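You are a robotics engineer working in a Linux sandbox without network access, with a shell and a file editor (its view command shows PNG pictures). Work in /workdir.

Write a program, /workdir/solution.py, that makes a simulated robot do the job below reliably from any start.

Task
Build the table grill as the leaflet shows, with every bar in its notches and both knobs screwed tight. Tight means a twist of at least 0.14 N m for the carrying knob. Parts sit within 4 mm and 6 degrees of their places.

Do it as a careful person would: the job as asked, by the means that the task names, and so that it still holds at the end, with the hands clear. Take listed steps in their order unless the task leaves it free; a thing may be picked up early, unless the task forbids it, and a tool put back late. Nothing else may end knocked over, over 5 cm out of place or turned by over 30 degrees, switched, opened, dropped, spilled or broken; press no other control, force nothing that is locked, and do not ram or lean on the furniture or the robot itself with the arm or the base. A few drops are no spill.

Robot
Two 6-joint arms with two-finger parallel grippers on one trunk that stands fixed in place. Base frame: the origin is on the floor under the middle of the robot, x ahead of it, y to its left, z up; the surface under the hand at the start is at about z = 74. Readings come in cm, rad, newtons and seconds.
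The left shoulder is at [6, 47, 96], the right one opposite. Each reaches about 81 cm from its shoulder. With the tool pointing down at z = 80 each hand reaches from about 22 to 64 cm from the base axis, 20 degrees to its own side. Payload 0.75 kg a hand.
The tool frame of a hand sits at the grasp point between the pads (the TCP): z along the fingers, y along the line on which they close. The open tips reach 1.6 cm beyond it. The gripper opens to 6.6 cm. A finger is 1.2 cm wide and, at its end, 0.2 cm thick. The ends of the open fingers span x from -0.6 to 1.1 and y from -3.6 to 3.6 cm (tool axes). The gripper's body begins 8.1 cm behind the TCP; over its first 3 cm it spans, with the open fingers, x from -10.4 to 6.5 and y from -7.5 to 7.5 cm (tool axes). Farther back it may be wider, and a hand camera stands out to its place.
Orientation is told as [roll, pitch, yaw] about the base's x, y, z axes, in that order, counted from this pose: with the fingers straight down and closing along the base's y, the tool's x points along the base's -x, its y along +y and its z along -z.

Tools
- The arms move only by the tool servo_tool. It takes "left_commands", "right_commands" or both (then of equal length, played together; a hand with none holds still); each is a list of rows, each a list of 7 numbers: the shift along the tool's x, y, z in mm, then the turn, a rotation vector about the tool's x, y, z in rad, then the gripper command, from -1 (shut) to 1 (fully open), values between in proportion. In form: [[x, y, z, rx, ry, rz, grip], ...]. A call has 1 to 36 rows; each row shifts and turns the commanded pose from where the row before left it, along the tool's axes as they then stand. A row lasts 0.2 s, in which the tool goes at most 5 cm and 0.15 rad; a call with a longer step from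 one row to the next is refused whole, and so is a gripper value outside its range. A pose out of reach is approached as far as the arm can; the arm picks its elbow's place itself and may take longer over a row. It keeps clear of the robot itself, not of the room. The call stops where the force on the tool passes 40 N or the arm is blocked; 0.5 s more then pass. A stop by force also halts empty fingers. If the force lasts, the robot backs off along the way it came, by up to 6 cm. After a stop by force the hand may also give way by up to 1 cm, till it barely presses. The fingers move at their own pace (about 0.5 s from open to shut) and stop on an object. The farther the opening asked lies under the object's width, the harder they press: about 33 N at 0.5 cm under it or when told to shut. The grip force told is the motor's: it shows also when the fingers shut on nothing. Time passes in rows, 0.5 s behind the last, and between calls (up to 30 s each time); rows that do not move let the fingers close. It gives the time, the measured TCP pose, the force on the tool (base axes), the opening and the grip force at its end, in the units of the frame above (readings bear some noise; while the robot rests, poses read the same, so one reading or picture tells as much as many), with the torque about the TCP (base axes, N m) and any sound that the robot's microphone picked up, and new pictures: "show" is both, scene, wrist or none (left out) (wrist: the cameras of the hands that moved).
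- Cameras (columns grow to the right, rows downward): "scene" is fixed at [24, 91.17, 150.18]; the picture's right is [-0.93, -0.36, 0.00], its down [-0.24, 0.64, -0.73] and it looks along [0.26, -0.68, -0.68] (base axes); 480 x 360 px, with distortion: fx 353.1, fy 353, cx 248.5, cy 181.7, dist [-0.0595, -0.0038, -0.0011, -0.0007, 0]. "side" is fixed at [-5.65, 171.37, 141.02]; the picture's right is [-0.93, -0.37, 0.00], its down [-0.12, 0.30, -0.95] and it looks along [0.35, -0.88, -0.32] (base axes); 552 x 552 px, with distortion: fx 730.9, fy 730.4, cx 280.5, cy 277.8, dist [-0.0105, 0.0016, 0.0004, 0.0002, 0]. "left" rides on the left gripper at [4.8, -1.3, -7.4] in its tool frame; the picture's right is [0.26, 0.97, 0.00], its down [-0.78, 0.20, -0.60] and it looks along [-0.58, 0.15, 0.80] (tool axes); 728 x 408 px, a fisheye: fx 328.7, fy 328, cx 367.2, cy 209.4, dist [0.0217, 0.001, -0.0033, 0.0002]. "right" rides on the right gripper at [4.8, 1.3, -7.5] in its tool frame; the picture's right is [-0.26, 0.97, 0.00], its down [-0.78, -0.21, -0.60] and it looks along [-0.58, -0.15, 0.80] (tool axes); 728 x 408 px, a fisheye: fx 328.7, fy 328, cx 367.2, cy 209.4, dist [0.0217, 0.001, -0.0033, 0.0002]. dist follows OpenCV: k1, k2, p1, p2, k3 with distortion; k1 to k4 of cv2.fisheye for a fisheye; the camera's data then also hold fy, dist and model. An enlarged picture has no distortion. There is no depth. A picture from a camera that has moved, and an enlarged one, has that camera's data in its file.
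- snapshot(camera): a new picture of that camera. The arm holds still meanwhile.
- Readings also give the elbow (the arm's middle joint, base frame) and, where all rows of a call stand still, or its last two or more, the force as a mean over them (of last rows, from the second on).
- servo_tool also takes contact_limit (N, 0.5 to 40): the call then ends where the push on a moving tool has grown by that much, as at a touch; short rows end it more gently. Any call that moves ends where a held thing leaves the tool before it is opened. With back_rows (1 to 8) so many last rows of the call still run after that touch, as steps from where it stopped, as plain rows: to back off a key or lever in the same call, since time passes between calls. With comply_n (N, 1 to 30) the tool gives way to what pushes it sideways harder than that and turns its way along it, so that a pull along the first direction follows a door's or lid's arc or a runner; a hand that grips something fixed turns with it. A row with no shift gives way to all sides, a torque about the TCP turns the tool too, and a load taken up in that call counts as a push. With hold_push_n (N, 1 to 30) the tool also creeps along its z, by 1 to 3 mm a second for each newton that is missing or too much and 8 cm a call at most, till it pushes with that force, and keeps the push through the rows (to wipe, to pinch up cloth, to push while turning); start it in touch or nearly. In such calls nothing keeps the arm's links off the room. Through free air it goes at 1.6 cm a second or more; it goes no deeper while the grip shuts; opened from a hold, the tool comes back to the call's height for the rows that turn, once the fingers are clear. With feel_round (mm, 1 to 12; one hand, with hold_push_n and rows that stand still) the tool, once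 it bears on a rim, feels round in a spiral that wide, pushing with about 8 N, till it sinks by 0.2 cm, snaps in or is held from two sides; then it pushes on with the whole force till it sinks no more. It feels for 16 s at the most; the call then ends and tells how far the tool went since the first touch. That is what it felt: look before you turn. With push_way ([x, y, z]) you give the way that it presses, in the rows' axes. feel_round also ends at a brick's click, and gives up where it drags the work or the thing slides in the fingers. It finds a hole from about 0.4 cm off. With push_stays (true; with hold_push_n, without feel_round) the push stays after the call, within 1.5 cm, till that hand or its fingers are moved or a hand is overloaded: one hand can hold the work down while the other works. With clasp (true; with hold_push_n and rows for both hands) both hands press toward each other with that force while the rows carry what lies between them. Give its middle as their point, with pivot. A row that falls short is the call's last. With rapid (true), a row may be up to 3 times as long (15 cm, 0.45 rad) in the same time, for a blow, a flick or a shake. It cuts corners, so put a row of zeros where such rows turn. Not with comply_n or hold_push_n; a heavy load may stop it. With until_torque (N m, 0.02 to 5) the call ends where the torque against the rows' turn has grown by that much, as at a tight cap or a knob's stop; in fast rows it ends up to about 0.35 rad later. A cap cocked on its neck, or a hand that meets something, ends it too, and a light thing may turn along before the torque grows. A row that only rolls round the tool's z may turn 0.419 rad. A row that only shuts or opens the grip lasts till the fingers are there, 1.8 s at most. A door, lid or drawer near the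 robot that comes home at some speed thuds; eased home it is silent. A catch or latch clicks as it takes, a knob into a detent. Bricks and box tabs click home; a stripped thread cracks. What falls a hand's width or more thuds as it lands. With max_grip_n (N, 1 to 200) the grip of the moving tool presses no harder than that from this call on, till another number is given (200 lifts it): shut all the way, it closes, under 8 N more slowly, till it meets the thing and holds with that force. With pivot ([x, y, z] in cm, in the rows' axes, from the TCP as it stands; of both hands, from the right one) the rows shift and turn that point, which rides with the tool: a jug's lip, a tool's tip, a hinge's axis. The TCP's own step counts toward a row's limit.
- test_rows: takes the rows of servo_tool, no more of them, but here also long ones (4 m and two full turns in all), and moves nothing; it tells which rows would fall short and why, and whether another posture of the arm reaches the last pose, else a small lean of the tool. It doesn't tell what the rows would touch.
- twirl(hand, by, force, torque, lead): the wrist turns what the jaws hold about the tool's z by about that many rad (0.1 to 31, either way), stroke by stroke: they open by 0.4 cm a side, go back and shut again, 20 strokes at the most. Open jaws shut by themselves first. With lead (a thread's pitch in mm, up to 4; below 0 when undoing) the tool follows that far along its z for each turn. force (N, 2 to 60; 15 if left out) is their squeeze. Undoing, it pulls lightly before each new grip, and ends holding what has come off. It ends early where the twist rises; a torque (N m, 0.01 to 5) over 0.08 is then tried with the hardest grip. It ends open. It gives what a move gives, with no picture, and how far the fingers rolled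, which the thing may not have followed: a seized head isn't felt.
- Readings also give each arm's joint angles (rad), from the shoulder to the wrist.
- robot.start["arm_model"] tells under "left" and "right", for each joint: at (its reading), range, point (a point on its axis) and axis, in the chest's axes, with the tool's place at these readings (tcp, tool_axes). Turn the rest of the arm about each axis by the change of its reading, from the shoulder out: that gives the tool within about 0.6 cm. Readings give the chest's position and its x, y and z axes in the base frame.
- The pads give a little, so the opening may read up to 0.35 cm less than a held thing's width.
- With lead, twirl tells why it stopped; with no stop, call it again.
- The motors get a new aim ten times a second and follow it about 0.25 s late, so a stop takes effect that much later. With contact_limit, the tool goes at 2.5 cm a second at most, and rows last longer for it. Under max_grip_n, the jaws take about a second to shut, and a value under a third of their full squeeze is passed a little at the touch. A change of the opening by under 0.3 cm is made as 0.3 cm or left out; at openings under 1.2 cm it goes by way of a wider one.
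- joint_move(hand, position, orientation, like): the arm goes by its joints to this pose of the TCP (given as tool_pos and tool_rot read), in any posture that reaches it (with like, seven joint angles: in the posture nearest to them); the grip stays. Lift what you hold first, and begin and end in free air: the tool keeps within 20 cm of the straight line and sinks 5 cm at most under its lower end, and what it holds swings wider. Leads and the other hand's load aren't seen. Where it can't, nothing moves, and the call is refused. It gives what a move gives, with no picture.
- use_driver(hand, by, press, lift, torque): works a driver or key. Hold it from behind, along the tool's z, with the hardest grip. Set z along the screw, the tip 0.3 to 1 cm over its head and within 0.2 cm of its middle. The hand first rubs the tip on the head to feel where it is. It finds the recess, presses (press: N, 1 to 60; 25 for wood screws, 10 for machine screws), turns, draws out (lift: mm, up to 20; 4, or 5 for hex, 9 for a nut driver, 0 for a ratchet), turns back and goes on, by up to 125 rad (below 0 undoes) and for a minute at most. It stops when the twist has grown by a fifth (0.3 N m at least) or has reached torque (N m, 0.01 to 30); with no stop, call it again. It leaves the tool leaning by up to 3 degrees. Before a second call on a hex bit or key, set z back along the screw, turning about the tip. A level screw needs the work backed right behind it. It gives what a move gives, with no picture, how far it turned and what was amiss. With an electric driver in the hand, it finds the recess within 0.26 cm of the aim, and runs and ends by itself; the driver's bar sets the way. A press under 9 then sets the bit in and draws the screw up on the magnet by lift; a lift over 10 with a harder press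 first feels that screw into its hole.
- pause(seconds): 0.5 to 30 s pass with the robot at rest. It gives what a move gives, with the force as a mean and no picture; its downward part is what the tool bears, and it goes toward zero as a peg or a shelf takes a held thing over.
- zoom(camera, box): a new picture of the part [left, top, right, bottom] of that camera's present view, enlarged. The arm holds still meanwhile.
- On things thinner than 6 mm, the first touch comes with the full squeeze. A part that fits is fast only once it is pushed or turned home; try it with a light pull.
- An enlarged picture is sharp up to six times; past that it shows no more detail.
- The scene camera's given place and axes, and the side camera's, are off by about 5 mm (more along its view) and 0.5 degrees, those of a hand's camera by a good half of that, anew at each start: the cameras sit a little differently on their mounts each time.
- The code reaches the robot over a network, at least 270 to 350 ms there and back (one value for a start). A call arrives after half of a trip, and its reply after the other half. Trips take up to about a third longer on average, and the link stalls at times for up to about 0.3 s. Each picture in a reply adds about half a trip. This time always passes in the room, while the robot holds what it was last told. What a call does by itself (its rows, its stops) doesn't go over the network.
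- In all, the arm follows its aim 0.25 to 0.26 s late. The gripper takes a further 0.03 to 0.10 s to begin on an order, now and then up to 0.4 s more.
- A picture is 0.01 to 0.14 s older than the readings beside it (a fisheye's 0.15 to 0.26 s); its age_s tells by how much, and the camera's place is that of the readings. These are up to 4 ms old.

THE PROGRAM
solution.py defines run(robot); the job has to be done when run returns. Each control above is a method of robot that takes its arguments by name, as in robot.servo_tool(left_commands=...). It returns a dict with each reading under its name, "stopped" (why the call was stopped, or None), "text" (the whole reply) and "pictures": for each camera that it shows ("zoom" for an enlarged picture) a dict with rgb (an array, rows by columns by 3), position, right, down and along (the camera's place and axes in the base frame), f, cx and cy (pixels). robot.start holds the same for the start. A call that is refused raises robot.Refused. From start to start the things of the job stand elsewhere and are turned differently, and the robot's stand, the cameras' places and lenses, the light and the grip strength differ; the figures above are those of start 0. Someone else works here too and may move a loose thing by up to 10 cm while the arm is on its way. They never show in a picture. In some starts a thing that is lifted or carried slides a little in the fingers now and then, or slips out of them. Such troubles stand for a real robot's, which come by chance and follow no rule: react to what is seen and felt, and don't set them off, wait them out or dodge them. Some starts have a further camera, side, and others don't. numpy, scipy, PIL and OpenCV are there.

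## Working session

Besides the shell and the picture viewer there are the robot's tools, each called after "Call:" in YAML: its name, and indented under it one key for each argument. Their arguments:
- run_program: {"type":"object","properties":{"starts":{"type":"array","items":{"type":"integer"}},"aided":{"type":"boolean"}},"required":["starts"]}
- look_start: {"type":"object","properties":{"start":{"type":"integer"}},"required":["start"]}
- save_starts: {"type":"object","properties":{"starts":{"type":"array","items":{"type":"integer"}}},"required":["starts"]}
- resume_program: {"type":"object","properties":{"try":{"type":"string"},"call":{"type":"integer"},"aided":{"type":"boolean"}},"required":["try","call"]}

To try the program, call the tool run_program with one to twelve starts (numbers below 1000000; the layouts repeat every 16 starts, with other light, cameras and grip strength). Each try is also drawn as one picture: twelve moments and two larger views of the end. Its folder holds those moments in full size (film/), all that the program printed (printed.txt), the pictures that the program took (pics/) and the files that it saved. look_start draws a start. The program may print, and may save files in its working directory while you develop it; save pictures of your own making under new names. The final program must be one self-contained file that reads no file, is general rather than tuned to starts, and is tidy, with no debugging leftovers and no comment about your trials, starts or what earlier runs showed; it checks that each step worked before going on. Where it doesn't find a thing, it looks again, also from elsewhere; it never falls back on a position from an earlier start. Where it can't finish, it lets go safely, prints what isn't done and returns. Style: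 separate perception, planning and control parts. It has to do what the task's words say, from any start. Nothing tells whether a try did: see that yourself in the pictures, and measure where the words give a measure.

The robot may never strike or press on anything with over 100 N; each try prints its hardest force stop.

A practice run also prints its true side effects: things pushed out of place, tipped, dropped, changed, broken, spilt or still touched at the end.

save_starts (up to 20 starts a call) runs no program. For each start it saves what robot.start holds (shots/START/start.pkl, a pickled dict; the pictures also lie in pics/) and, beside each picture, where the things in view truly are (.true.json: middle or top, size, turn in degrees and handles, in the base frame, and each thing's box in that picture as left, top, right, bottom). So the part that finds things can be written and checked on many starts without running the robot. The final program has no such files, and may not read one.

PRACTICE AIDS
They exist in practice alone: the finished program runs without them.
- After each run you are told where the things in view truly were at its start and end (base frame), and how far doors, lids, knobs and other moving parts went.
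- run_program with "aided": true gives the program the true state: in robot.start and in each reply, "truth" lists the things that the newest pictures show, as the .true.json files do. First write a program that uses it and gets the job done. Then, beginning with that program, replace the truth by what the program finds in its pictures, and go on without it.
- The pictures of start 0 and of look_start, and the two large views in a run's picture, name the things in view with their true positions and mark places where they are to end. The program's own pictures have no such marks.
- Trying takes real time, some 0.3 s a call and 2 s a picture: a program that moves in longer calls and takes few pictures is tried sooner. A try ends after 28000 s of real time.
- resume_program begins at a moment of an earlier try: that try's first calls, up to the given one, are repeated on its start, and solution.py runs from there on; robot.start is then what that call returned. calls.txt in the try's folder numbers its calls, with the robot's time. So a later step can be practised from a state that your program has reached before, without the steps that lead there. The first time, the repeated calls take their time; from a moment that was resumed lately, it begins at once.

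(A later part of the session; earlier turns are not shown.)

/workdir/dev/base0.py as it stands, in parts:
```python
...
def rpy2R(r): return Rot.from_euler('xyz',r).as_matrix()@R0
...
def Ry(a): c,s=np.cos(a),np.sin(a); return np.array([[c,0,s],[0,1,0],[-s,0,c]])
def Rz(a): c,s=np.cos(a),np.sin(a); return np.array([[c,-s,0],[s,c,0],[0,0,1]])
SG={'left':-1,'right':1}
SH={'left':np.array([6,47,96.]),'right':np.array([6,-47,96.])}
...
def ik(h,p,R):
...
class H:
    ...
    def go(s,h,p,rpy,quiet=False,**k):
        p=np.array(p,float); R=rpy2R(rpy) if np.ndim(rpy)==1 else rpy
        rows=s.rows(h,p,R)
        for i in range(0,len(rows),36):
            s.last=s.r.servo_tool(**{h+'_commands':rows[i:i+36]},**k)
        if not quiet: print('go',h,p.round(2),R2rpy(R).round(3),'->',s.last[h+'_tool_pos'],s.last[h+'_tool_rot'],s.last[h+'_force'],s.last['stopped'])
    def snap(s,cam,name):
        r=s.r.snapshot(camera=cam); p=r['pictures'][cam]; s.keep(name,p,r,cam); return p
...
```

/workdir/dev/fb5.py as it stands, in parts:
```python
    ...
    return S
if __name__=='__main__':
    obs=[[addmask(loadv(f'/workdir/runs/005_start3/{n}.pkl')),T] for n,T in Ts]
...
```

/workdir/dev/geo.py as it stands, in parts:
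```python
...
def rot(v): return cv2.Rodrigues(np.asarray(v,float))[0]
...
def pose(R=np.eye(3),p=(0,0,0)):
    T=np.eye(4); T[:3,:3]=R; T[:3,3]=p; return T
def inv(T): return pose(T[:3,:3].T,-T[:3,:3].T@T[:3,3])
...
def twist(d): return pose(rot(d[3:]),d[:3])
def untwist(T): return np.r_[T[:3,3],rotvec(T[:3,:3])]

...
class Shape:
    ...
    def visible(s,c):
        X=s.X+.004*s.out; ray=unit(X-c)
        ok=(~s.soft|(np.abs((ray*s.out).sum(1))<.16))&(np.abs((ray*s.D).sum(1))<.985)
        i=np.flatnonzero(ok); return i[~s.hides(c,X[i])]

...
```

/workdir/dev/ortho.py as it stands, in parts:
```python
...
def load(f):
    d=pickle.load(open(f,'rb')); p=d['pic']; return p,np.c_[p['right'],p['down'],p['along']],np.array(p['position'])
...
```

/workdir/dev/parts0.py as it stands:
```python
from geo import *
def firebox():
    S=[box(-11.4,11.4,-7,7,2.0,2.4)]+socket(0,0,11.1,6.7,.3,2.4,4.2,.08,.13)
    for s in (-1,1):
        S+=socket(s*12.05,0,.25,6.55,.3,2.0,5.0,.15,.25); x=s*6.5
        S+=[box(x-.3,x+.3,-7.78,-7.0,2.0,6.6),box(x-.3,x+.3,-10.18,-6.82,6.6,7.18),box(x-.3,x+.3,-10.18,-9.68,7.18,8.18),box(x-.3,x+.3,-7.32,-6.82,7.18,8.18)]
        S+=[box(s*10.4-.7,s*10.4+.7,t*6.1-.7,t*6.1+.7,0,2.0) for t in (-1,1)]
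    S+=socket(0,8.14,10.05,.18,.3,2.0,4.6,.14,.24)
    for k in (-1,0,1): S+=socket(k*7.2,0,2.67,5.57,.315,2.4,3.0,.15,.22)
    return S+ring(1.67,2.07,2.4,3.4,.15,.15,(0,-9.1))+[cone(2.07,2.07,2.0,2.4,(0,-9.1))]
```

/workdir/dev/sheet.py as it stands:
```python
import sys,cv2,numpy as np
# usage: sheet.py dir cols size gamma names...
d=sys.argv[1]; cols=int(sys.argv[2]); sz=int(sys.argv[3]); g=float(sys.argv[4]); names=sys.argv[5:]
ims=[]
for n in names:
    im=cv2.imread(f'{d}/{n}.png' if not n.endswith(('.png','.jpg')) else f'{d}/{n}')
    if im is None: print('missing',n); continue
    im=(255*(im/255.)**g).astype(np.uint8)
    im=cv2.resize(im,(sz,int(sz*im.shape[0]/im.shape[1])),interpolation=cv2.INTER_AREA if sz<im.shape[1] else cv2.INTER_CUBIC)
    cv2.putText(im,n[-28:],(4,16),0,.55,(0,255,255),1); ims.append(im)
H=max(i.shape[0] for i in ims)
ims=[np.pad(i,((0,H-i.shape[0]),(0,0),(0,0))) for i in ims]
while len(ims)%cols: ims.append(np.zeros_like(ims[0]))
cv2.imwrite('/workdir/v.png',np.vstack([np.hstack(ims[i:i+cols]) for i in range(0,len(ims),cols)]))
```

```bash
cd /workdir/dev && time python3 armfit.py
```

```text
3 Vl00 0.67 [ 0.03  0.33 -0.26] [ 1.5 -3.2 -1.9]
3 Vl01 0.66 [-0.13  0.22  0.27] [-0.1 -3.2 -3. ]
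3 Vl02 0.67 [ 0.11  0.21 -0.08] [-0.7 -3.  -2.7]
3 Vl03 0.65 [ 0.15 -0.53  0.25] [-0.  -2.2 -2.7]
3 Vl04 0.67 [-0.06 -0.14 -0.19] [-0.7 -2.3 -2.7]
3 Vl05 0.65 [-0.07  0.07 -0.1 ] [-0.4 -2.4 -2.4]
3 Vl06 0.69 [ 0.08 -0.65  0.22] [ 0.2 -2.3 -3.3]
3 Vl07 0.65 [-0.21  0.09 -0.04] [ 0.1 -3.1 -2.6]
3 Vl08 0.64 [-0.23 -0.05  0.19] [-0.3 -1.9 -3.5]
3 Vl09 0.67 [ 0.15 -0.15 -0.27] [ 0.2 -3.1 -2.3]
3 Vl10 0.63 [-0.11 -0.1   0.35] [-0.2 -1.5 -4. ]
3 Vl11 0.57 [ 0.03 -0.63 -0.49] [-0.9 -1.9 -1.9]
3 Vl12 0.62 [0.47 0.3  0.05] [ 0.5 -2.9 -2.8]
3 Vl13 0.64 [ 0.35 -0.2   0.03] [-0.3 -2.  -3. ]
3 Vr00 0.7 [-0.16 -0.05 -0.1 ] [2.1 0.7 1.6]
3 Vr01 0.68 [ 0.68 -0.04 -0.02] [-0.2  1.6  2.1]
3 Vr02 0.74 [ 0.71 -0.33 -0.18] [0.7 0.9 2.3]
3 Vr03 0.65 [ 0.6  -0.27 -0.48] [-1.5 -0.4  1. ]
3 Vr04 0.68 [ 0.42  0.37 -0.07] [0.1 0.2 2.1]
3 Vr05 0.73 [ 0.39 -0.34 -0.05] [0.8 1.4 2.1]
3 Vr06 0.66 [ 0.61 -0.35 -0.07] [-0.1  1.7  1.8]
3 Vr07 0.72 [ 0.58 -0.34 -0.34] [-0.   0.2  2.2]
3 Vr08 0.65 [ 0.44 -0.04 -0.24] [ 0.8 -0.4  1.9]
3 Vr09 0.65 [ 0.67 -0.   -0.46] [0.1 1.2 1.9]
3 Vr10 0.67 [ 0.12  0.03 -0.27] [1.1 1.3 2. ]
3 Vr11 0.67 [ 0.7  -0.03 -0.08] [-1.2  0.3  1.5]
3 Vr12 0.68 [ 1.13 -0.41  0.33] [0.  2.4 1.9]
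3 Vr13 0.68 [ 0.66 -0.31 -0.19] [-0.2  0.1  1.8]
7 Vl00 0.67 [0.53 0.64 0.17] [-0.9 -1.7 -2.5]
7 Vl01 0.67 [0.39 0.81 0.05] [ 1.5 -0.8 -2.4]
7 Vl02 0.68 [0.42 0.76 0.33] [-0.4 -0.1 -3.3]
7 Vl03 0.65 [0.62 0.48 0.49] [-0.6  0.8 -3.5]
7 Vl04 0.67 [0.4  0.88 0.31] [-0.1  0.8 -3.5]
7 Vl05 0.65 [0.51 0.72 0.39] [-0.2  1.  -3.7]
7 Vl06 0.68 [0.64 0.24 0.3 ] [-0.1  0.6 -3.1]
7 Vl07 0.64 [0.25 0.64 0.09] [ 0.9 -0.5 -2.9]
7 Vl08 0.64 [0.2  0.86 0.16] [ 1.5  0.5 -2.9]
7 Vl09 0.67 [0.71 0.46 0.24] [-1.7 -0.6 -2.9]
7 Vl10 0.63 [0.4  0.72 0.51] [ 2.5  1.1 -2.6]
7 Vl11 0.58 [ 0.47  0.66 -0.29] [-3.3  0.4 -2.6]
7 Vl12 0.59 [0.67 0.65 0.27] [-0.8 -0.6 -2.9]
7 Vl13 0.63 [0.61 0.68 0.43] [ 0.1  0.9 -3.6]
7 Vr00 0.58 [-0.5   0.96  0.47] [-4.3 -1.7 -3. ]
7 Vr01 0.65 [ 0.16  0.13 -0.48] [-0.5 -0.5 -3. ]
7 Vr02 0.56 [-0.33 -0.26 -0.37] [ 1.8  0.6 -1.6]
7 Vr03 0.6 [-0.    0.66  0.1 ] [-0.1  0.2 -2.7]
7 Vr04 0.56 [ 0.3   0.07 -1.38] [ 0.2 -1.4 -3.1]
7 Vr05 0.59 [ 0.22  0.19 -0.23] [ 0.5 -1.6 -3.1]
7 Vr06 0.59 [ 0.2  -0.07 -0.42] [-0.1  0.5 -3.3]
7 Vr07 0.59 [-0.12  0.08 -0.65] [-0.9  0.7 -2.5]
7 Vr08 0.57 [-0.14  1.18 -0.34] [-0.6 -1.6 -3.3]
7 Vr09 0.52 [-0.48  0.77 -0.14] [-1.8 -2.5 -3.1]
7 Vr10 0.54 [ 0.25  0.49 -0.1 ] [ 1.4  0.2 -1.8]
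7 Vr11 0.64 [-0.05  0.16 -0.26] [ 0.9  0.1 -2.4]
7 Vr12 0.62 [ 0.22  0.21 -0.13] [ 0.8 -0.8 -3.4]
7 Vr13 0.59 [-0.14 -0.17 -0.04] [ 1.   0.8 -2.5]
17 Vl00 0.68 [-0.61  0.08 -0.23] [ 1.2 -1.1  1.8]
17 Vl01 0.68 [-0.65 -0.33  0.17] [-1.5 -1.3  0.4]
17 Vl02 0.7 [-0.51 -0.29 -0.05] [-0.3 -1.7  1.7]
17 Vl03 0.65 [-0.18 -0.49  0.14] [-0.3 -1.8  1.7]
17 Vl04 0.7 [-0.26 -0.39  0.16] [-0.4 -2.   1.2]
17 Vl05 0.66 [-0.64 -0.42  0.1 ] [-0.7 -1.5  1.3]
17 Vl06 0.65 [-0.7  -0.58  0.06] [-1.5 -1.5  0.8]
17 Vl07 0.68 [-0.47 -0.32 -0.29] [ 1.1 -1.8  1.8]
17 Vl08 0.66 [-0.71 -0.66  0.08] [-1.7 -1.8  0.3]
17 Vl09 0.62 [-0.4  -0.03 -0.1 ] [ 0.2 -1.6  1.5]
17 Vl10 0.64 [-0.51 -0.49 -0.04] [-0.7 -2.2  1.7]
17 Vl11 0.64 [-0.59 -0.12 -0.13] [ 0.1 -2.1  2.3]
17 Vl12 0.59 [-0.97 -0.87 -0.3 ] [-0.5 -2.7  2.3]
17 Vl13 0.66 [-0.5  -0.53 -0.05] [-1.  -2.4  1.6]
17 Vr00 0.61 [ 0.45 -0.49  0.17] [-0.6  0.8  3. ]
17 Vr01 0.66 [ 0.23 -0.1  -0.18] [-1.  -0.6  3.4]
17 Vr02 0.61 [ 0.   -0.51 -0.26] [ 0.3 -1.6  3.1]
17 Vr03 0.63 [ 0.53 -0.02 -0.41] [-0.8 -0.6  3.5]
17 Vr04 0.59 [ 0.18 -0.13 -0.04] [ 0.6 -0.1  3. ]
17 Vr05 0.6 [ 0.62 -0.34  0.05] [-1.6 -0.8  3.2]
17 Vr06 0.66 [ 0.51 -0.48  0.36] [-0.4  1.   3.2]
17 Vr07 0.65 [ 0.27 -0.6  -0.18] [-0.8 -1.3  3.1]
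17 Vr08 0.69 [ 0.53 -0.58  0.03] [-0.2  0.1  3.3]
17 Vr09 0.62 [-0.22 -0.46 -0.1 ] [-1.1 -1.2  3. ]
17 Vr10 0.64 [ 0.71 -0.59 -0.  ] [1.5 0.6 3.2]
17 Vr11 0.57 [-0.58  0.56  0.41] [-0.1 -1.9  2.4]
17 Vr12 0.64 [-0.04 -0.61 -0.23] [-0.8 -1.3  3.2]
17 Vr13 0.64 [ 0.08 -0.08  0.01] [-1.7 -0.3  2.9]
real	1m49.962s
user	3m30.405s
sys	0m5.062s
```

```bash
cd /workdir/dev && cat > armfit2.py <<'EOF'
from geo import *
import pickle, base0
from base0 import Rx,Ry,Rz,SG,SH,rpy2R,ik,fk
from scipy.optimize import least_squares
np.set_printoptions(linewidth=200,suppress=True,precision=2)
D=pickle.load(open('armfit.pkl','rb'))
def frames(h,q):
    s=SG[h]; A=Rz(s*q[0]); B=A@Ry(q[1]); C=A@Ry(q[1]+q[3]); E=C@Rz(s*q[4]); F=E@Ry(q[5]); R=F@Rz(s*q[6])
    p0=SH[h]; p1=p0+B@[6,0,30]; p2=p1+C@[0,0,30]; p3=p2+20*R[:,2]
    ax=[np.array([0,0,1.]),A[:,1],B[:,2],A[:,1],C[:,2],E[:,1],R[:,2]]; pt=[p0,p0,p0,p1,p1,p2,p2]
    masses=[(0.8,p0+B@[1,0,20],1),(.32,p1+C@[0,0,10],3),(.4,p1+C@[0,0,25],4),(.12,p2+4*R[:,2],5),(.7,p2+R@[0.5,0,9.],6)]
    tau=np.array([sum(np.cross(p-pt[j],[0,0,-9.81*m])@ax[j] for m,p,k in masses if k>=j) for j in range(7)])/100
    return ax,pt,tau,pose(R,p3)
def model(h,r,x,opt):
    T=pose(rpy2R(r['rot']),r['pos']); q=ik(h,T[:3,3],T[:3,:3]); ax,pt,tau,_=frames(h,q)
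    e=x[:7].copy()
    if 'flex' in opt: e+=x[13:20]*tau
    if 'back' in opt: e+=x[20:27]*np.tanh(tau/.03)
    if 'gain' in opt: e+=x[27:34]*q
    if 'dir' in opt: e+=x[34:41]*r['dir']
    M=np.eye(4)
    for j in range(7):
        R=rot(ax[j]*e[j]); M=M@pose(R,pt[j]-R@pt[j])
    if 'base' in opt: M=pose(p=SH[h])@twist(x[41:47])@pose(p=-SH[h])@M
    return M@r['camT']@twist(x[7:13])
N=47
sig=np.r_[[.03,.03,1e-5,.03,.03,.03,.03],[.3]*3,[.006]*3,[.02]*7,[.01]*7,[.02]*7,[.01]*7,[.3]*3,[.01]*3]
for st,res in D.items():
    prev={}
    for r in res:
        h=r['cam']; q=ik(h,np.array(r['pos']),rpy2R(r['rot'])); r['q']=q
        r['dir']=np.sign(q-prev.get(h,q)); prev[h]=q
    for opt in ([],['flex'],['flex','back'],['flex','gain'],['flex','dir'],['flex','base'],['flex','back','gain','dir','base']):
        def f(z,full=False):
            Tf=res[0]['Tf']@twist([z[0],z[1],0,0,0,z[2]]); o=[]
            for r in res:
                h=r['cam']; x=z[3:3+N] if h=='left' else z[3+N:]
                o.append(untwist(inv(Tf)@model(h,r,x,opt)@r['T']))
            o=np.array(o)
            if full: return o
            return np.r_[(o/[.03,.03,.03,.002,.002,.002]).ravel(),z[:3]/[.04,.04,.006],z[3:]/np.r_[sig,sig]]
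        s=least_squares(f,np.zeros(3+2*N),loss='soft_l1',f_scale=2,max_nfev=12,x_scale=np.r_[.04,.04,.006,sig,sig]); o=f(s.x,True)
        print(st,opt,'rms mm',np.sqrt((o[:,:3]**2).mean(0))*10,'deg',np.degrees(np.sqrt((o[:,3:]**2).mean(0))))
        if opt in ([],['flex'],) or len(opt)>3:
            for x in (s.x[3:3+N],s.x[3+N:]):
                print('   off',np.degrees(x[:7]),'cam',x[7:10],np.degrees(x[10:13]),'flex',np.degrees(x[13:20]))
                if len(opt)>3: print('   back',np.degrees(x[20:27]),'gain',np.degrees(x[27:34]),'dir',np.degrees(x[34:41]),'base',x[41:44],np.degrees(x[44:47]))
EOF
export OMP_NUM_THREADS=1; time python3 armfit2.py
```

```text
3 [] rms mm [0.59 0.63 1.08] deg [0.25 0.18 0.11]
   off [-0.92  0.1   0.    0.19  1.31 -1.71  2.19] cam [ 0.03  0.45 -0.11] [ 0.06 -0.17 -0.02] flex [-0.  0. -0.  0. -0. -0.  0.]
   off [-0.62  0.04 -0.   -0.34  0.73  1.36 -2.39] cam [-0.02  0.07  0.5 ] [-0.04  0.46  0.22] flex [0. 0. 0. 0. 0. 0. 0.]
3 ['flex'] rms mm [3.48 3.79 2.1 ] deg [0.63 0.47 0.78]
   off [-0.71  0.11 -0.   -0.1   1.2  -0.64  1.13] cam [-0.02  0.02  0.01] [-0.02 -0.03  0.04] flex [ 0.    0.02  0.   -0.24  0.1   0.03  0.  ]
   off [ 0.27  0.12  0.   -0.09  0.33  0.41 -1.18] cam [0.02 0.01 0.04] [-0.01  0.06 -0.02] flex [ 0.    0.   -0.01  0.03 -0.03  0.    0.01]
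3 ['flex', 'back'] rms mm [3.48 3.92 1.89] deg [0.66 0.47 0.82]
3 ['flex', 'gain'] rms mm [0.79 1.08 0.98] deg [0.25 0.34 0.15]
3 ['flex', 'dir'] rms mm [2.91 3.15 1.69] deg [0.54 0.41 0.54]
3 ['flex', 'base'] rms mm [2.66 2.63 1.46] deg [0.46 0.36 0.39]
3 ['flex', 'back', 'gain', 'dir', 'base'] rms mm [3.77 4.24 2.29] deg [0.88 0.6  1.24]
   off [-0.39 -0.01 -0.   -0.12  0.78 -0.27  0.66] cam [-0.01  0.01  0.01] [-0.01 -0.02  0.02] flex [-0.    0.06  0.   -0.26  0.04 -0.02  0.  ]
   back [-0.   -0.    0.02 -0.01  0.05 -0.04  0.02] gain [-0.13  0.03  0.   -0.02  0.1  -0.16  0.11] dir [ 0.03 -0.01 -0.    0.09  0.   -0.03  0.01] base [ 0. -0. -0.] [ 0.03 -0.04 -0.04]
   off [ 0.33  0.1   0.   -0.02  0.21  0.19 -0.68] cam [0.02 0.01 0.02] [-0.01  0.04 -0.01] flex [-0.   -0.   -0.01  0.05 -0.01  0.01  0.  ]
   back [-0.    0.01 -0.01 -0.   -0.03 -0.01  0.02] gain [ 0.04 -0.05  0.   -0.04  0.03  0.12  0.02] dir [-0.03  0.    0.    0.   -0.02  0.   -0.01] base [ 0.01  0.01 -0.01] [0.02 0.02 0.04]
7 [] rms mm [1.34 0.61 1.59] deg [0.35 0.42 0.17]
   off [ 0.59  0.11  0.   -0.19 -1.08  1.07  3.63] cam [ 0.16  0.33 -0.16] [0.03 0.08 0.13] flex [ 0.  0. -0.  0. -0. -0. -0.]
   off [ 0.6  -0.54  0.    0.77 -1.17 -1.21  3.38] cam [-0.32  0.22  0.52] [ 0.21 -0.45 -0.15] flex [0. 0. 0. 0. 0. 0. 0.]
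7 ['flex'] rms mm [1.85 2.56 2.03] deg [0.55 0.6  0.62]
   off [ 0.55 -0.48  0.   -0.41 -0.86  0.94  2.93] cam [0.04 0.1  0.02] [-0.07 -0.04  0.11] flex [ 0.    0.02  0.01  0.15 -0.05  0.25  0.02]
   off [-0.16  0.16 -0.    0.01 -0.76 -0.87  2.7 ] cam [-0.13  0.04  0.02] [-0.04 -0.18  0.02] flex [ 0.    0.06  0.04 -0.05  0.06  0.1  -0.01]
7 ['flex', 'back'] rms mm [1.46 1.62 1.95] deg [0.42 0.4  0.25]
7 ['flex', 'gain'] rms mm [1.35 1.53 1.53] deg [0.35 0.44 0.19]
7 ['flex', 'dir'] rms mm [1.24 0.57 1.73] deg [0.32 0.39 0.16]
7 ['flex', 'base'] rms mm [1.28 0.88 2.  ] deg [0.37 0.44 0.18]
7 ['flex', 'back', 'gain', 'dir', 'base'] rms mm [1.1  0.52 1.64] deg [0.31 0.38 0.15]
   off [ 0.48  0.38 -0.    0.21 -1.1   1.07  3.66] cam [ 0.18  0.24 -0.07] [0.06 0.01 0.16] flex [ 0.    0.   -0.5  -0.22  0.01  0.69 -0.  ]
   back [ 0.    0.04  0.02  0.02 -0.    0.   -0.03] gain [-0.07  0.16 -0.    0.14  0.07 -0.   -0.05] dir [ 0.04 -0.01 -0.   -0.04  0.03 -0.02  0.1 ] base [0.16 0.11 0.12] [-0.18 -0.2   0.05]
   off [ 0.64 -0.04  0.    0.57 -1.07 -0.78  3.47] cam [-0.23  0.23  0.46] [ 0.22 -0.48 -0.15] flex [ 0.   -0.13  0.39  0.1   0.23 -0.49 -0.03]
   back [-0.   -0.   -0.02  0.06 -0.12 -0.05 -0.19] gain [-0.23  0.33  0.   -0.3  -0.35 -0.25  0.08] dir [ 0.04 -0.07 -0.   -0.09 -0.06 -0.12 -0.16] base [-0.09 -0.09 -0.21] [-0.31 -0.04  0.07]
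17 [] rms mm [1.03 0.62 1.02] deg [0.36 0.32 0.21]
   off [-0.89  0.07 -0.    0.1   1.27 -2.12 -1.48] cam [ 0.17  0.05 -0.27] [-0.15  0.11  0.02] flex [ 0.  0.  0. -0.  0.  0.  0.]
   off [-0.37  0.05  0.   -0.13 -0.04  0.72 -2.91] cam [-0.07  0.07  0.05] [-0.08  0.14 -0.03] flex [0. 0. 0. 0. 0. 0. 0.]
17 ['flex'] rms mm [1.27 0.88 1.61] deg [0.34 0.35 0.23]
   off [-0.91 -1.32 -0.    0.32  1.36 -2.27 -1.88] cam [ 0.09 -0.03 -0.2 ] [-0.07  0.14  0.  ] flex [ 0.    0.12  0.2   0.08  0.34 -0.08 -0.01]
   off [-0.21  0.19  0.   -0.28  0.03  0.66 -3.21] cam [-0.02  0.07  0.09] [-0.05  0.07 -0.11] flex [-0.   -0.03  0.06  0.03  0.12  0.03  0.01]
17 ['flex', 'back'] rms mm [1.48 0.77 1.58] deg [0.33 0.34 0.26]
17 ['flex', 'gain'] rms mm [1.77 1.16 2.22] deg [0.46 0.36 0.53]
17 ['flex', 'dir'] rms mm [1.32 1.17 1.43] deg [0.32 0.37 0.22]
17 ['flex', 'base'] rms mm [1.39 0.69 1.25] deg [0.35 0.32 0.22]
17 ['flex', 'back', 'gain', 'dir', 'base'] rms mm [1.27 0.98 1.09] deg [0.32 0.32 0.21]
   off [-0.63 -0.77  0.    0.45  1.3  -1.94 -2.07] cam [ 0.06 -0.01 -0.07] [-0.12  0.11 -0.03] flex [ 0.    0.    0.    0.18  0.08 -0.11 -0.01]
   back [-0.   -0.09  0.    0.05 -0.05  0.02 -0.07] gain [-0.27  0.39 -0.   -0.11  0.33 -0.37 -0.11] dir [ 0.01 -0.03 -0.    0.05 -0.08  0.17 -0.01] base [-0.13  0.03  0.  ] [ 0.07 -0.2  -0.07]
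   off [-0.02  0.3   0.   -0.09  0.03  0.48 -3.07] cam [-0.04  0.12  0.1 ] [-0.07  0.06 -0.11] flex [ 0.   -0.08  0.05  0.07  0.05  0.13  0.01]
   back [-0.    0.03  0.08 -0.01  0.04 -0.    0.06] gain [-0.06 -0.13 -0.   -0.06  0.02  0.16 -0.14] dir [ 0.03  0.03 -0.   -0.1   0.01 -0.05 -0.01] base [ 0.11 -0.03 -0.02] [-0.01  0.   -0.  ]
real	7m9.442s
user	7m2.129s
sys	0m0.259s
```

```bash
cd /workdir/dev && cat > armfit3.py <<'EOF'
from geo import *
import pickle, base0
from base0 import Rx,Ry,Rz,SG,SH,rpy2R,ik,fk
np.set_printoptions(linewidth=200,suppress=True,precision=2)
D=pickle.load(open('armfit.pkl','rb'))
def frames(h,q):
    s=SG[h]; A=Rz(s*q[0]); B=A@Ry(q[1]); C=A@Ry(q[1]+q[3]); E=C@Rz(s*q[4]); F=E@Ry(q[5]); R=F@Rz(s*q[6])
    p0=SH[h]; p1=p0+B@[6,0,30]; p2=p1+C@[0,0,30]; p3=p2+20*R[:,2]
    ax=[np.array([0,0,1.]),A[:,1],B[:,2],A[:,1],C[:,2],E[:,1],R[:,2]]; pt=[p0,p0,p0,p1,p1,p2,p2]
    masses=[(0.8,p0+B@[1,0,20],1),(.32,p1+C@[0,0,10],3),(.4,p1+C@[0,0,25],4),(.12,p2+4*R[:,2],5),(.7,p2+R@[0.5,0,9.],6)]
    tau=np.array([sum(np.cross(p-pt[j],[0,0,-9.81*m])@ax[j] for m,p,k in masses if k>=j) for j in range(7)])/100
    return ax,pt,tau,pose(R,p3)
def model(h,r,x):
    ax,pt,tau,_=r['fr']; q=r['q']
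    e=x[:7]+x[13:20]*tau+x[20:27]*np.tanh(tau/.03)+x[27:34]*q+x[34:41]*r['dir']
    M=np.eye(4)
    for j in range(7):
        R=rot(ax[j]*e[j]); M=M@pose(R,pt[j]-R@pt[j])
    M=pose(p=SH[h])@twist(x[41:47])@pose(p=-SH[h])@M
    return M@r['camT']@twist(x[7:13])
N=47
sig0=np.r_[[.03,.03,1e-6,.03,.03,.03,.03],[.3]*3,[.006]*3,[.02]*7,[.01]*7,[.02]*7,[.01]*7,[.3]*3,[.01]*3]
G=dict(flex=slice(13,20),back=slice(20,27),gain=slice(27,34),dir=slice(34,41),base=slice(41,47))
for st,res in D.items():
    prev={}
    for r in res:
        h=r['cam']; q=ik(h,np.array(r['pos']),rpy2R(r['rot'])); r['q']=q; r['fr']=frames(h,q)
        r['dir']=np.sign(q-prev.get(h,q)); prev[h]=q
    def f(z):
        Tf=res[0]['Tf']@twist([z[0],z[1],0,0,0,z[2]]); o=[]
        for r in res:
            h=r['cam']; x=z[3:3+N] if h=='left' else z[3+N:]
            o.append(untwist(inv(Tf)@model(h,r,x)@r['T']))
        return np.array(o).ravel()
    W=1/np.tile([.04,.04,.08,.003,.003,.002],len(res))
    def solve(z,f0,J,sig):
        S=np.r_[.04,.04,.006,sig,sig]; d=np.zeros(len(z)); w=W.copy()
        for _ in range(5):
            A=J*w[:,None]; d=np.linalg.solve(A.T@A+np.diag(1/S**2),-A.T@(f0*w)-z/S**2); o=f0+J@d; w=W/np.sqrt(1+(o*W/2.5)**2)
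        return z+d,o.reshape(-1,6)
    def sg(opt):
        s=sig0.copy()
        for k in G:
            if k not in opt: s[G[k]]=1e-7
        return s
    z=np.zeros(3+2*N)
    for it in range(2):
        f0=f(z); J=np.stack([(f(z+1e-5*e)-f0)*1e5 for e in np.eye(len(z))],1)
        if it==0: z,_=solve(z,f0,J,sg([]))
    for opt in ([],['flex'],['back'],['gain'],['dir'],['base'],['flex','back'],['flex','back','gain','dir','base']):
        zz,o=solve(z,f0,J,sg(opt))
        print(st,opt,'rms mm',np.sqrt((o[:,:3]**2).mean(0))*10,'deg',np.degrees(np.sqrt((o[:,3:]**2).mean(0))))
        if opt in ([],['flex']) or len(opt)>3:
            for x in (zz[3:3+N],zz[3+N:]):
                print('   off',np.degrees(x[:7]),'cam',x[7:10],np.degrees(x[10:13]),'flex',np.degrees(x[13:20]))
                if len(opt)>3: print('   back',np.degrees(x[20:27]),'gain',np.degrees(x[27:34]),'dir',np.degrees(x[34:41]),'base',x[41:44],np.degrees(x[44:47]))
        if st==3 and opt==[]: print(np.c_[o[:,:3]*10,np.degrees(o[:,3:])])
EOF
export OMP_NUM_THREADS=1; time timeout 200 python3 armfit3.py
```

```text
3 [] rms mm [0.56 0.54 1.11] deg [0.25 0.19 0.11]
   off [-0.93 -0.02  0.    0.28  1.3  -1.75  2.17] cam [ 0.    0.43 -0.04] [ 0.1  -0.13  0.01] flex [ 0.  0. -0.  0.  0. -0. -0.]
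   off [-0.63  0.1   0.   -0.38  0.69  1.38 -2.41] cam [-0.03  0.09  0.44] [-0.04  0.47  0.22] flex [ 0. -0.  0.  0.  0.  0.  0.]
[[ 0.59 -1.25 -0.66 -0.33  0.04 -0.25]
 [-0.15  0.2  -1.51 -0.08  0.09  0.06]
 [ 0.09  0.03 -1.69 -0.11  0.13 -0.01]
 [ 0.65  0.27 -1.69 -0.09 -0.09 -0.03]
 [ 0.21 -0.22  1.34 -0.1   0.07 -0.02]
 [ 0.15  0.27  0.39  0.27  0.17  0.06]
 [-0.26  0.25  0.17 -0.06  0.02  0.  ]
 [-0.44 -0.24  0.16  0.08 -0.09  0.03]
 [ 0.82  0.01  0.42  0.09 -0.3  -0.11]
 [ 0.08 -0.02  0.4  -0.23 -0.28 -0.11]
 [-0.3  -0.05 -0.35  0.06  0.05  0.11]
 [ 0.61  1.37  1.4   0.02 -0.18  0.09]
 [-0.13  0.12 -0.83  0.16  0.04  0.21]
 [-0.27 -0.11  0.16  0.22  0.1   0.1 ]
 [ 0.36 -0.7  -0.31 -0.69  0.01  0.21]
 [-0.35 -0.99 -0.81  0.06  0.15  0.05]
 [ 0.66 -0.23  0.4   0.16 -0.34 -0.26]
 [ 0.12  0.15  0.46  0.19  0.14 -0.05]
 [-0.19  0.57  1.1  -0.01 -0.06 -0.  ]
 [-0.83  0.05 -1.52 -0.13 -0.22 -0.02]
 [-0.52  0.02 -0.53  0.06 -0.27 -0.02]
 [-0.09 -0.69  1.26  0.26  0.24 -0.07]
 [ 0.62  0.18  0.46  0.05  0.06 -0.08]
 [ 2.02 -1.19  2.77  0.09 -0.36  0.02]
 [ 0.49  0.47  0.27 -0.36 -0.22  0.02]
 [-0.27  0.15  0.99  0.12 -0.09 -0.1 ]
 [ 0.17 -0.22 -2.32  0.8  -0.12  0.09]
 [-0.21  0.54  0.27  0.12 -0.35 -0.02]]
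3 ['flex'] rms mm [0.59 0.48 0.85] deg [0.23 0.19 0.1 ]
   off [-0.88 -0.7   0.    0.92  1.28 -1.84  2.15] cam [-0.03  0.42  0.04] [ 0.17 -0.09  0.04] flex [ 0.    0.06 -0.02 -0.09  0.15  0.18 -0.22]
   off [-0.6  -0.04 -0.    0.02  0.7   1.34 -2.44] cam [-0.03  0.04  0.58] [0.05 0.47 0.21] flex [ 0.   -0.01  0.12 -0.09  0.28  0.46  0.1 ]
3 ['back'] rms mm [0.6  0.54 1.05] deg [0.24 0.18 0.1 ]
3 ['gain'] rms mm [0.55 0.41 0.87] deg [0.23 0.2  0.1 ]
3 ['dir'] rms mm [0.49 0.57 1.04] deg [0.25 0.18 0.11]
3 ['base'] rms mm [0.53 0.43 0.81] deg [0.22 0.17 0.1 ]
3 ['flex', 'back'] rms mm [0.54 0.41 0.88] deg [0.23 0.19 0.1 ]
3 ['flex', 'back', 'gain', 'dir', 'base'] rms mm [0.26 0.18 0.82] deg [0.2  0.14 0.08]
   off [-0.69 -0.08 -0.    0.19  1.18 -2.19  2.08] cam [-0.06  0.37  0.2 ] [ 0.15 -0.14  0.01] flex [ 0.    0.   -0.15 -0.14  0.13  0.91 -0.02]
   back [ 0.   -0.01  0.03  0.02  0.01  0.01 -0.16] gain [-0.12  0.6   0.    0.34  0.2   0.42 -0.01] dir [-0.02 -0.05  0.   -0.02 -0.06  0.   -0.01] base [-0.11  0.18  0.1 ] [-0.14 -0.26 -0.08]
   off [-0.59 -1.35 -0.    0.79  0.51  1.13 -2.53] cam [-0.01 -0.01  0.51] [-0.03  0.37  0.13] flex [ 0.    0.14  0.33 -0.19  0.55  1.06  0.  ]
   back [ 0.   -0.15 -0.02  0.09 -0.01 -0.17  0.04] gain [ 0.08 -0.52  0.    0.1  -0.1   0.12  0.  ] dir [ 0.   -0.07  0.   -0.06  0.04 -0.09 -0.03] base [ 0.3   0.33 -0.07] [ 0.17  0.46 -0.07]
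7 [] rms mm [1.32 0.6  1.62] deg [0.35 0.43 0.17]
   off [ 0.6   0.1   0.   -0.19 -1.07  1.07  3.57] cam [ 0.16  0.32 -0.14] [0.03 0.05 0.17] flex [ 0. -0.  0. -0. -0.  0.  0.]
   off [ 0.56 -0.43  0.    0.66 -1.14 -1.17  3.29] cam [-0.36  0.21  0.47] [ 0.16 -0.43 -0.12] flex [ 0. -0.  0.  0.  0.  0. -0.]
7 ['flex'] rms mm [1.32 0.57 1.56] deg [0.33 0.42 0.17]
   off [ 0.68  0.21  0.    0.91 -1.13  1.17  3.72] cam [ 0.18  0.29 -0.13] [0.   0.05 0.17] flex [ 0.   -0.   -0.22 -0.36 -0.03  0.57  0.15]
   off [ 0.56 -0.46  0.    0.53 -1.15 -1.21  3.32] cam [-0.33  0.17  0.57] [ 0.2  -0.46 -0.15] flex [ 0.   -0.03  0.79  0.08 -0.19  0.07 -0.07]
7 ['back'] rms mm [1.35 0.62 1.61] deg [0.32 0.43 0.17]
7 ['gain'] rms mm [1.34 0.56 1.52] deg [0.33 0.43 0.16]
7 ['dir'] rms mm [1.28 0.54 1.63] deg [0.34 0.43 0.15]
7 ['base'] rms mm [1.3  0.54 1.63] deg [0.32 0.4  0.17]
7 ['flex', 'back'] rms mm [1.24 0.58 1.58] deg [0.33 0.41 0.16]
7 ['flex', 'back', 'gain', 'dir', 'base'] rms mm [1.01 0.38 1.81] deg [0.31 0.35 0.13]
   off [ 0.56  0.52 -0.    0.79 -1.09  0.91  3.69] cam [ 0.16  0.2  -0.02] [0.11 0.03 0.19] flex [ 0.    0.03 -1.1  -0.34  0.34  1.13  0.02]
   back [ 0.    0.06  0.07  0.09 -0.02 -0.01 -0.  ] gain [-0.2   0.05  0.    0.11  0.09  0.03 -0.12] dir [ 0.04 -0.02  0.   -0.07  0.03 -0.03  0.12] base [0.22 0.09 0.18] [-0.5  -0.44  0.06]
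   off [ 0.9   0.15  0.    1.08 -1.09 -1.09  3.59] cam [-0.28  0.2   0.51] [ 0.24 -0.44 -0.11] flex [ 0.   -0.25  1.39  0.06  0.64  0.16 -0.06]
   back [ 0.    0.02 -0.1   0.12 -0.1  -0.06 -0.35] gain [-0.38  0.98  0.   -0.39 -0.09 -0.14 -0.03] dir [ 0.02 -0.04  0.   -0.02 -0.03 -0.05 -0.12] base [ 0.02 -0.03 -0.08] [-0.57  0.04  0.1 ]
17 [] rms mm [1.04 0.57 1.16] deg [0.37 0.33 0.22]
   off [-0.83 -0.07  0.    0.28  1.26 -2.13 -1.47] cam [ 0.16  0.02 -0.3 ] [-0.16  0.12  0.02] flex [ 0.  0.  0. -0.  0. -0.  0.]
   off [-0.29  0.24  0.   -0.35  0.02  0.81 -2.91] cam [-0.07  0.07  0.01] [-0.14  0.15 -0.04] flex [ 0. -0.  0.  0.  0.  0.  0.]
17 ['flex'] rms mm [1.05 0.52 0.97] deg [0.34 0.31 0.2 ]
   off [-0.86 -0.71  0.    0.89  1.25 -2.21 -1.52] cam [ 0.15 -0.01 -0.2 ] [-0.12  0.17  0.04] flex [ 0.    0.05  0.74 -0.08 -0.08  0.    0.35]
   off [-0.27 -0.15  0.   -0.04  0.07  0.75 -2.89] cam [-0.03 -0.01  0.19] [-0.06  0.1  -0.08] flex [ 0.   -0.    0.3  -0.02  0.62  0.32 -0.04]
17 ['back'] rms mm [1.07 0.57 1.06] deg [0.35 0.32 0.2 ]
17 ['gain'] rms mm [1.05 0.48 0.96] deg [0.34 0.33 0.19]
17 ['dir'] rms mm [0.97 0.47 1.06] deg [0.37 0.33 0.21]
17 ['base'] rms mm [1.01 0.57 0.95] deg [0.31 0.3  0.21]
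17 ['flex', 'back'] rms mm [1.04 0.5  0.99] deg [0.34 0.31 0.2 ]
17 ['flex', 'back', 'gain', 'dir', 'base'] rms mm [0.97 0.28 0.96] deg [0.3  0.29 0.19]
   off [-0.52 -0.4   0.    1.46  1.3  -2.35 -1.54] cam [ 0.15  0.07 -0.19] [-0.02  0.13 -0.01] flex [ 0.    0.12  0.43 -0.26 -0.27 -0.01  0.05]
   back [ 0.   -0.04  0.03  0.16 -0.03  0.02  0.38] gain [-0.12 -0.56  0.   -0.09  0.02 -0.04 -0.1 ] dir [-0.01 -0.04  0.   -0.03 -0.    0.03 -0.04] base [-0.3  -0.03  0.06] [-0.23 -0.27 -0.06]
   off [-0.44 -2.02  0.    0.13  0.12  0.69 -2.87] cam [-0.09 -0.05  0.32] [-0.03  0.16 -0.01] flex [0.   0.08 0.1  0.07 0.49 0.72 0.03]
   back [ 0.   -0.22 -0.01  0.01 -0.   -0.09  0.19] gain [ 0.45  0.22  0.    0.33 -0.19  0.12  0.15] dir [ 0.01 -0.05  0.   -0.11 -0.01 -0.03 -0.15] base [0.42 0.32 0.02] [-0.51  0.32 -0.05]
real	0m2.936s
user	0m2.674s
sys	0m0.088s
```

```bash
cd /workdir
cat dev/base0.py > solution.py && cat >> solution.py <<'EOF'
def run(robot):
    h=H(robot)
    fb=[t for t in robot.start['truth'] if t['name']=='grill firebox'][0]
    yaw=np.radians(fb['yaw']); R=Rz(yaw); c=np.array(fb['centre']); c[2]=74; c=c+R@[0,1.26,0]
    h.go('right',[25,-40,105],[0,0,0])
    g=c+R@[-11.85,0,3.9]; a=yaw+np.pi/2
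    h.g['left']=.3
    h.go('left',g+[0,0,8],[0,0,a]);h.go('left',g+[0,0,8],[0,0,a]); h.snap('left','a0')
    h.go('left',g,[0,0,a]); h.snap('left','a1')
    h.last=robot.servo_tool(left_commands=[[0,0,0,0,0,0,-1]]*4); h.g['left']=-1; print(h.last['text'])
    h.snap('left','a2')
    for k in range(3):
        h.last=robot.servo_tool(left_commands=[[0,0,-10,0,0,0,-1]]*2+[[0,0,0,0,0,0,-1]]*3); print(h.last['left_tool_pos'],h.last['left_force'],h.last['left_ft_torque'],h.last['stopped'])
    h.snap('scene','a3'); h.snap('side','a4'); h.snap('left','a5')
    h.last=robot.servo_tool(left_commands=[[0,0,10,0,0,0,-1]]*6+[[0,0,0,0,0,0,-1]]*3); print(h.last['left_tool_pos'],h.last['left_force'],h.last['left_ft_torque'],h.last['stopped'])
    h.last=robot.servo_tool(left_commands=[[0,10,0,0,0,-.07,-1]]*9+[[0,0,0,0,0,0,-1]]*3); print(h.last['left_tool_pos'],h.last['left_force'],h.last['left_ft_torque'],h.last['stopped'])
    h.snap('scene','a6'); h.snap('left','a7')
    h.last=robot.servo_tool(left_commands=[[0,0,0,0,0,0,.3]]*3+[[0,0,-20,0,0,0,.3]]*6)
EOF
```

```text
(no output)
```

Call:
run_program:
  starts: [3]
  aided: true

```text
start 3: the program ran to its end; ended at 29 s after 19 calls; force stops 0; side effects: none; picture: runs/009_start3/film.png
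truly, at the start (base frame, cm): grill firebox middle [40.6, -1.7, 78.1], turned -89.0 degrees; fire brick middle [28.8, 47.0, 75.3], turned -161.0 degrees; fire brick middle [25.5, 33.0, 75.3], turned 91.0 degrees; fire brick middle [26.9, 16.7, 75.3], turned -99.0 degrees; end frame middle [40.0, -18.5, 80.4], turned 0.0 degrees; notched bearer middle [40.0, -27.1, 76.2], turned 0.0 degrees; end frame middle [40.0, -22.8, 80.4], turned 0.0 degrees; notched bearer middle [40.0, -31.1, 76.2], turned 0.0 degrees; grill bar middle [53.0, 37.9, 75.0], turned -90.0 degrees; grill bar middle [57.7, 45.5, 75.0], turned 92.0 degrees; grill bar middle [48.1, 32.6, 75.0], turned -80.0 degrees; grill bar middle [45.3, 27.1, 75.0], turned -89.0 degrees; grill bar middle [55.6, -7.5, 75.0], turned -175.0 degrees; grill bar middle [47.5, 18.3, 75.0], turned 110.0 degrees; grease cup middle [23.3, -12.7, 75.6], turned 45.0 degrees; grease gutter middle [59.2, -45.5, 74.8], turned 76.0 degrees
truly, at the end (base frame, cm): grill firebox middle [40.9, 6.6, 78.1], turned -73.0 degrees; fire brick middle [28.8, 47.0, 75.3], turned -161.0 degrees; fire brick middle [25.5, 33.0, 75.3], turned 91.0 degrees; fire brick middle [26.3, 16.9, 75.3], turned -97.0 degrees; end frame middle [40.0, -18.5, 80.4], turned 0.0 degrees; notched bearer middle [40.0, -27.1, 76.2], turned 0.0 degrees; end frame middle [40.0, -22.8, 80.4], turned 0.0 degrees; notched bearer middle [40.0, -31.1, 76.2], turned 0.0 degrees; grill bar middle [53.0, 37.9, 75.0], turned -90.0 degrees; grill bar middle [57.7, 45.5, 75.0], turned 92.0 degrees; grill bar middle [48.1, 32.6, 75.0], turned -80.0 degrees; grill bar middle [45.3, 27.1, 75.0], turned -89.0 degrees; grill bar middle [55.6, -7.5, 75.0], turned -175.0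 degrees; grill bar middle [47.0, 20.7, 75.0], turned 95.0 degrees; grease cup middle [23.3, -12.7, 75.6], turned 45.0 degrees; grease gutter middle [59.2, -45.5, 74.8], turned 76.0 degrees
go right [ 25. -40. 105.] [0. 0. 0.] -> [25.18, -39.73, 105.03] [0.007, -0.002, 0.002] [1.7, 0.9, 1.1] None
go left [41.65 10.17 85.9 ] [0.    0.    0.017] -> [41.44, 9.81, 86.79] [-0.009, -0.003, 0.014] [0.5, -0.6, 0.4] None
go left [41.65 10.17 85.9 ] [0.    0.    0.017] -> [41.71, 10.14, 85.92] [-0.009, -0.003, 0.021] [0.8, -1.6, 1.0] None
go left [41.65 10.17 77.9 ] [0.    0.    0.017] -> [41.74, 10.28, 78.07] [-0.002, 0.002, 0.021] [-0.4, 1.4, 6.1] None
clock: 10.2
left_tool_pos: [41.71, 10.12, 78.04]
left_tool_rot: [-0.006, 0.001, 0.033]
left_force: [-1.9, 1.3, 4.5]
left_mean force: [-2.11, 0.63, 4.31]
left_ft_torque: [-0.19, -0.01, 0.36]
left_finger_gap: 2.75
left_grip_force: 30.8
left_joint angles: [0.799, 0.782, 0.0, 1.314, 0.007, 1.044, 0.829]
left_elbow: [23.72, 28.79, 113.1]
right_tool_pos: [25.13, -39.81, 105.03]
right_tool_rot: [0.007, -0.001, -0.002]
right_force: [3.1, 1.7, 1.5]
right_mean force: [2.59, 1.45, 1.38]
right_ft_torque: [0.07, -0.07, -0.02]
right_finger_gap: 6.6
right_grip_force: 0.1
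right_joint angles: [0.353, -0.517, 0.0, 2.089, 0.007, 1.566, 0.354]
right_elbow: [-2.99, -50.3, 125.01]
left joints allow a turn about the tool's z of: [3.84, -2.094]
chest position: [0.01, 0.0, 95.99]
chest axes: [[1.0, 0.0, 0.0001], [0.0, 1.0, 0.0], [-0.0001, 0.0, 1.0]]
[41.34, 10.66, 78.1] [-0.7, -0.4, -9.2] [-0.44, -0.11, 0.34] None
[40.98, 11.08, 78.39] [1.7, -3.2, -10.0] [-0.44, -0.17, 0.47] None
[40.83, 11.26, 79.18] [2.7, -4.3, -13.2] [-0.12, -0.19, 0.37] None
[41.99, 10.67, 78.19] [-3.3, 8.0, 14.5] [0.12, 0.28, -0.04] None
[38.83, 17.27, 77.97] [-1.8, -9.7, 6.9] [-0.3, -0.19, -0.56] None
```

```bash
cd /workdir && python3 dev/sheet.py runs/009_start3 3 600 0.7 a1 a2 a5 a3 a6 a7
```

```text
(no output)
```

View /workdir/v.png

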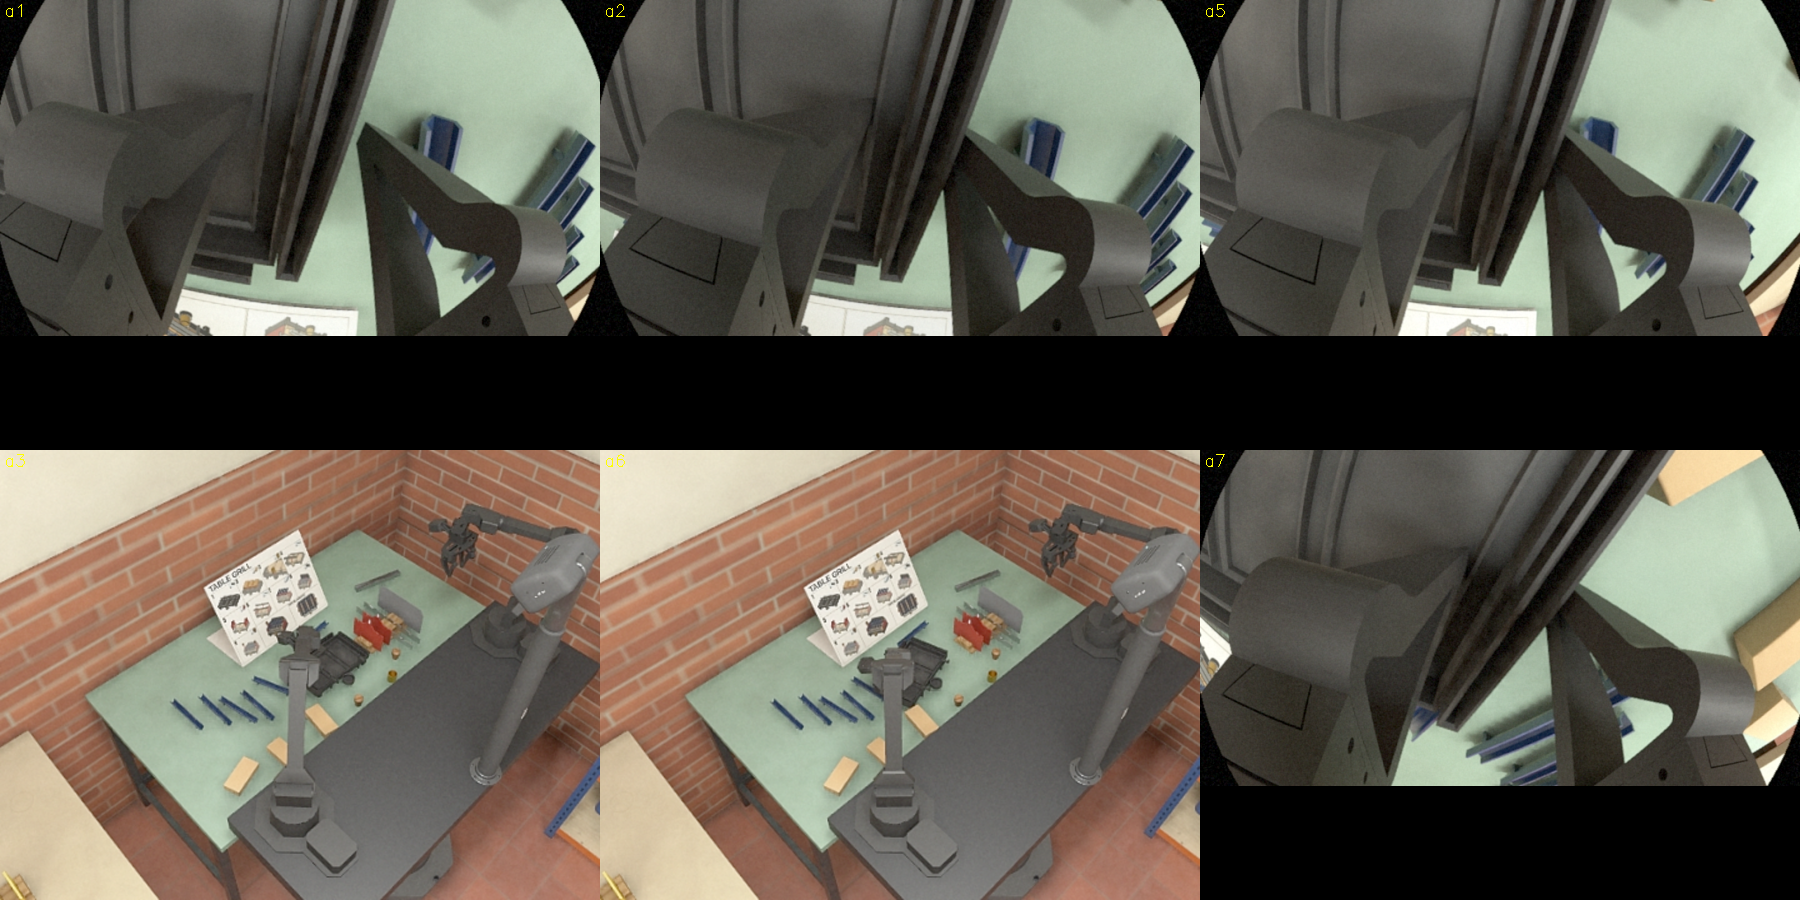

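```bash
cd /workdir/dev && cat > lay.py <<'EOF'
import pickle,json,glob,numpy as np,cv2
L={}
for s in range(16):
    seen=[]
    for f in glob.glob(f'/workdir/shots/{s}/pics/*.true.json'):
        j=json.load(open(f)); j=j if isinstance(j,list) else j.get('things',j)
        for t in j:
            if not any(t['name']==u['name'] and np.allclose(t['centre'],u['centre'],atol=.2) for u in seen): seen.append(t)
    L[s]=seen
pickle.dump(L,open('layouts.pkl','wb'))
if __name__=='__main__':
    ims=[]; k=3.6
    for s in range(16):
        im=np.full((int(75*k),int(135*k),3),235,'u1'); P=lambda x,y:(int((65-y)*k),int((85-x)*k))
        for sy in (47,-47): cv2.circle(im,P(6,sy),int(60*k),(170,170,170),1); cv2.circle(im,P(6,sy),int(74*k),(210,210,210),1)
        for x in (20,30,40,50,60,70): cv2.putText(im,str(x),(0,P(x,0)[1]),0,.3,(0,0,0))
        for t in L[s]:
            a=np.radians(t['yaw']); R=np.array([[np.cos(a),-np.sin(a)],[np.sin(a),np.cos(a)]]); w,h=t['size'][:2]
            c=np.array([[-w,-h],[w,-h],[w,h],[-w,h]])/2@R.T+t['centre'][:2]
            col={'grill firebox':(60,60,60),'fire brick':(90,170,220),'end frame':(0,0,220),'notched bearer':(120,120,120),'grill bar':(200,50,0),'grease cup':(0,200,200),'grease gutter':(150,150,0)}[t['name']]
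            cv2.fillPoly(im,[np.array([P(*p) for p in c])],col)
        cv2.putText(im,'%d (%d)'%(s,len(L[s])),(30,14),0,.5,(0,0,255)); cv2.rectangle(im,(0,0),(im.shape[1]-1,im.shape[0]-1),(0,0,0)); ims.append(im)
    cv2.imwrite('/workdir/v.png',np.vstack([np.hstack(ims[i:i+4]) for i in range(0,16,4)]))
EOF
python3 lay.py
```

```text
(no output)
```

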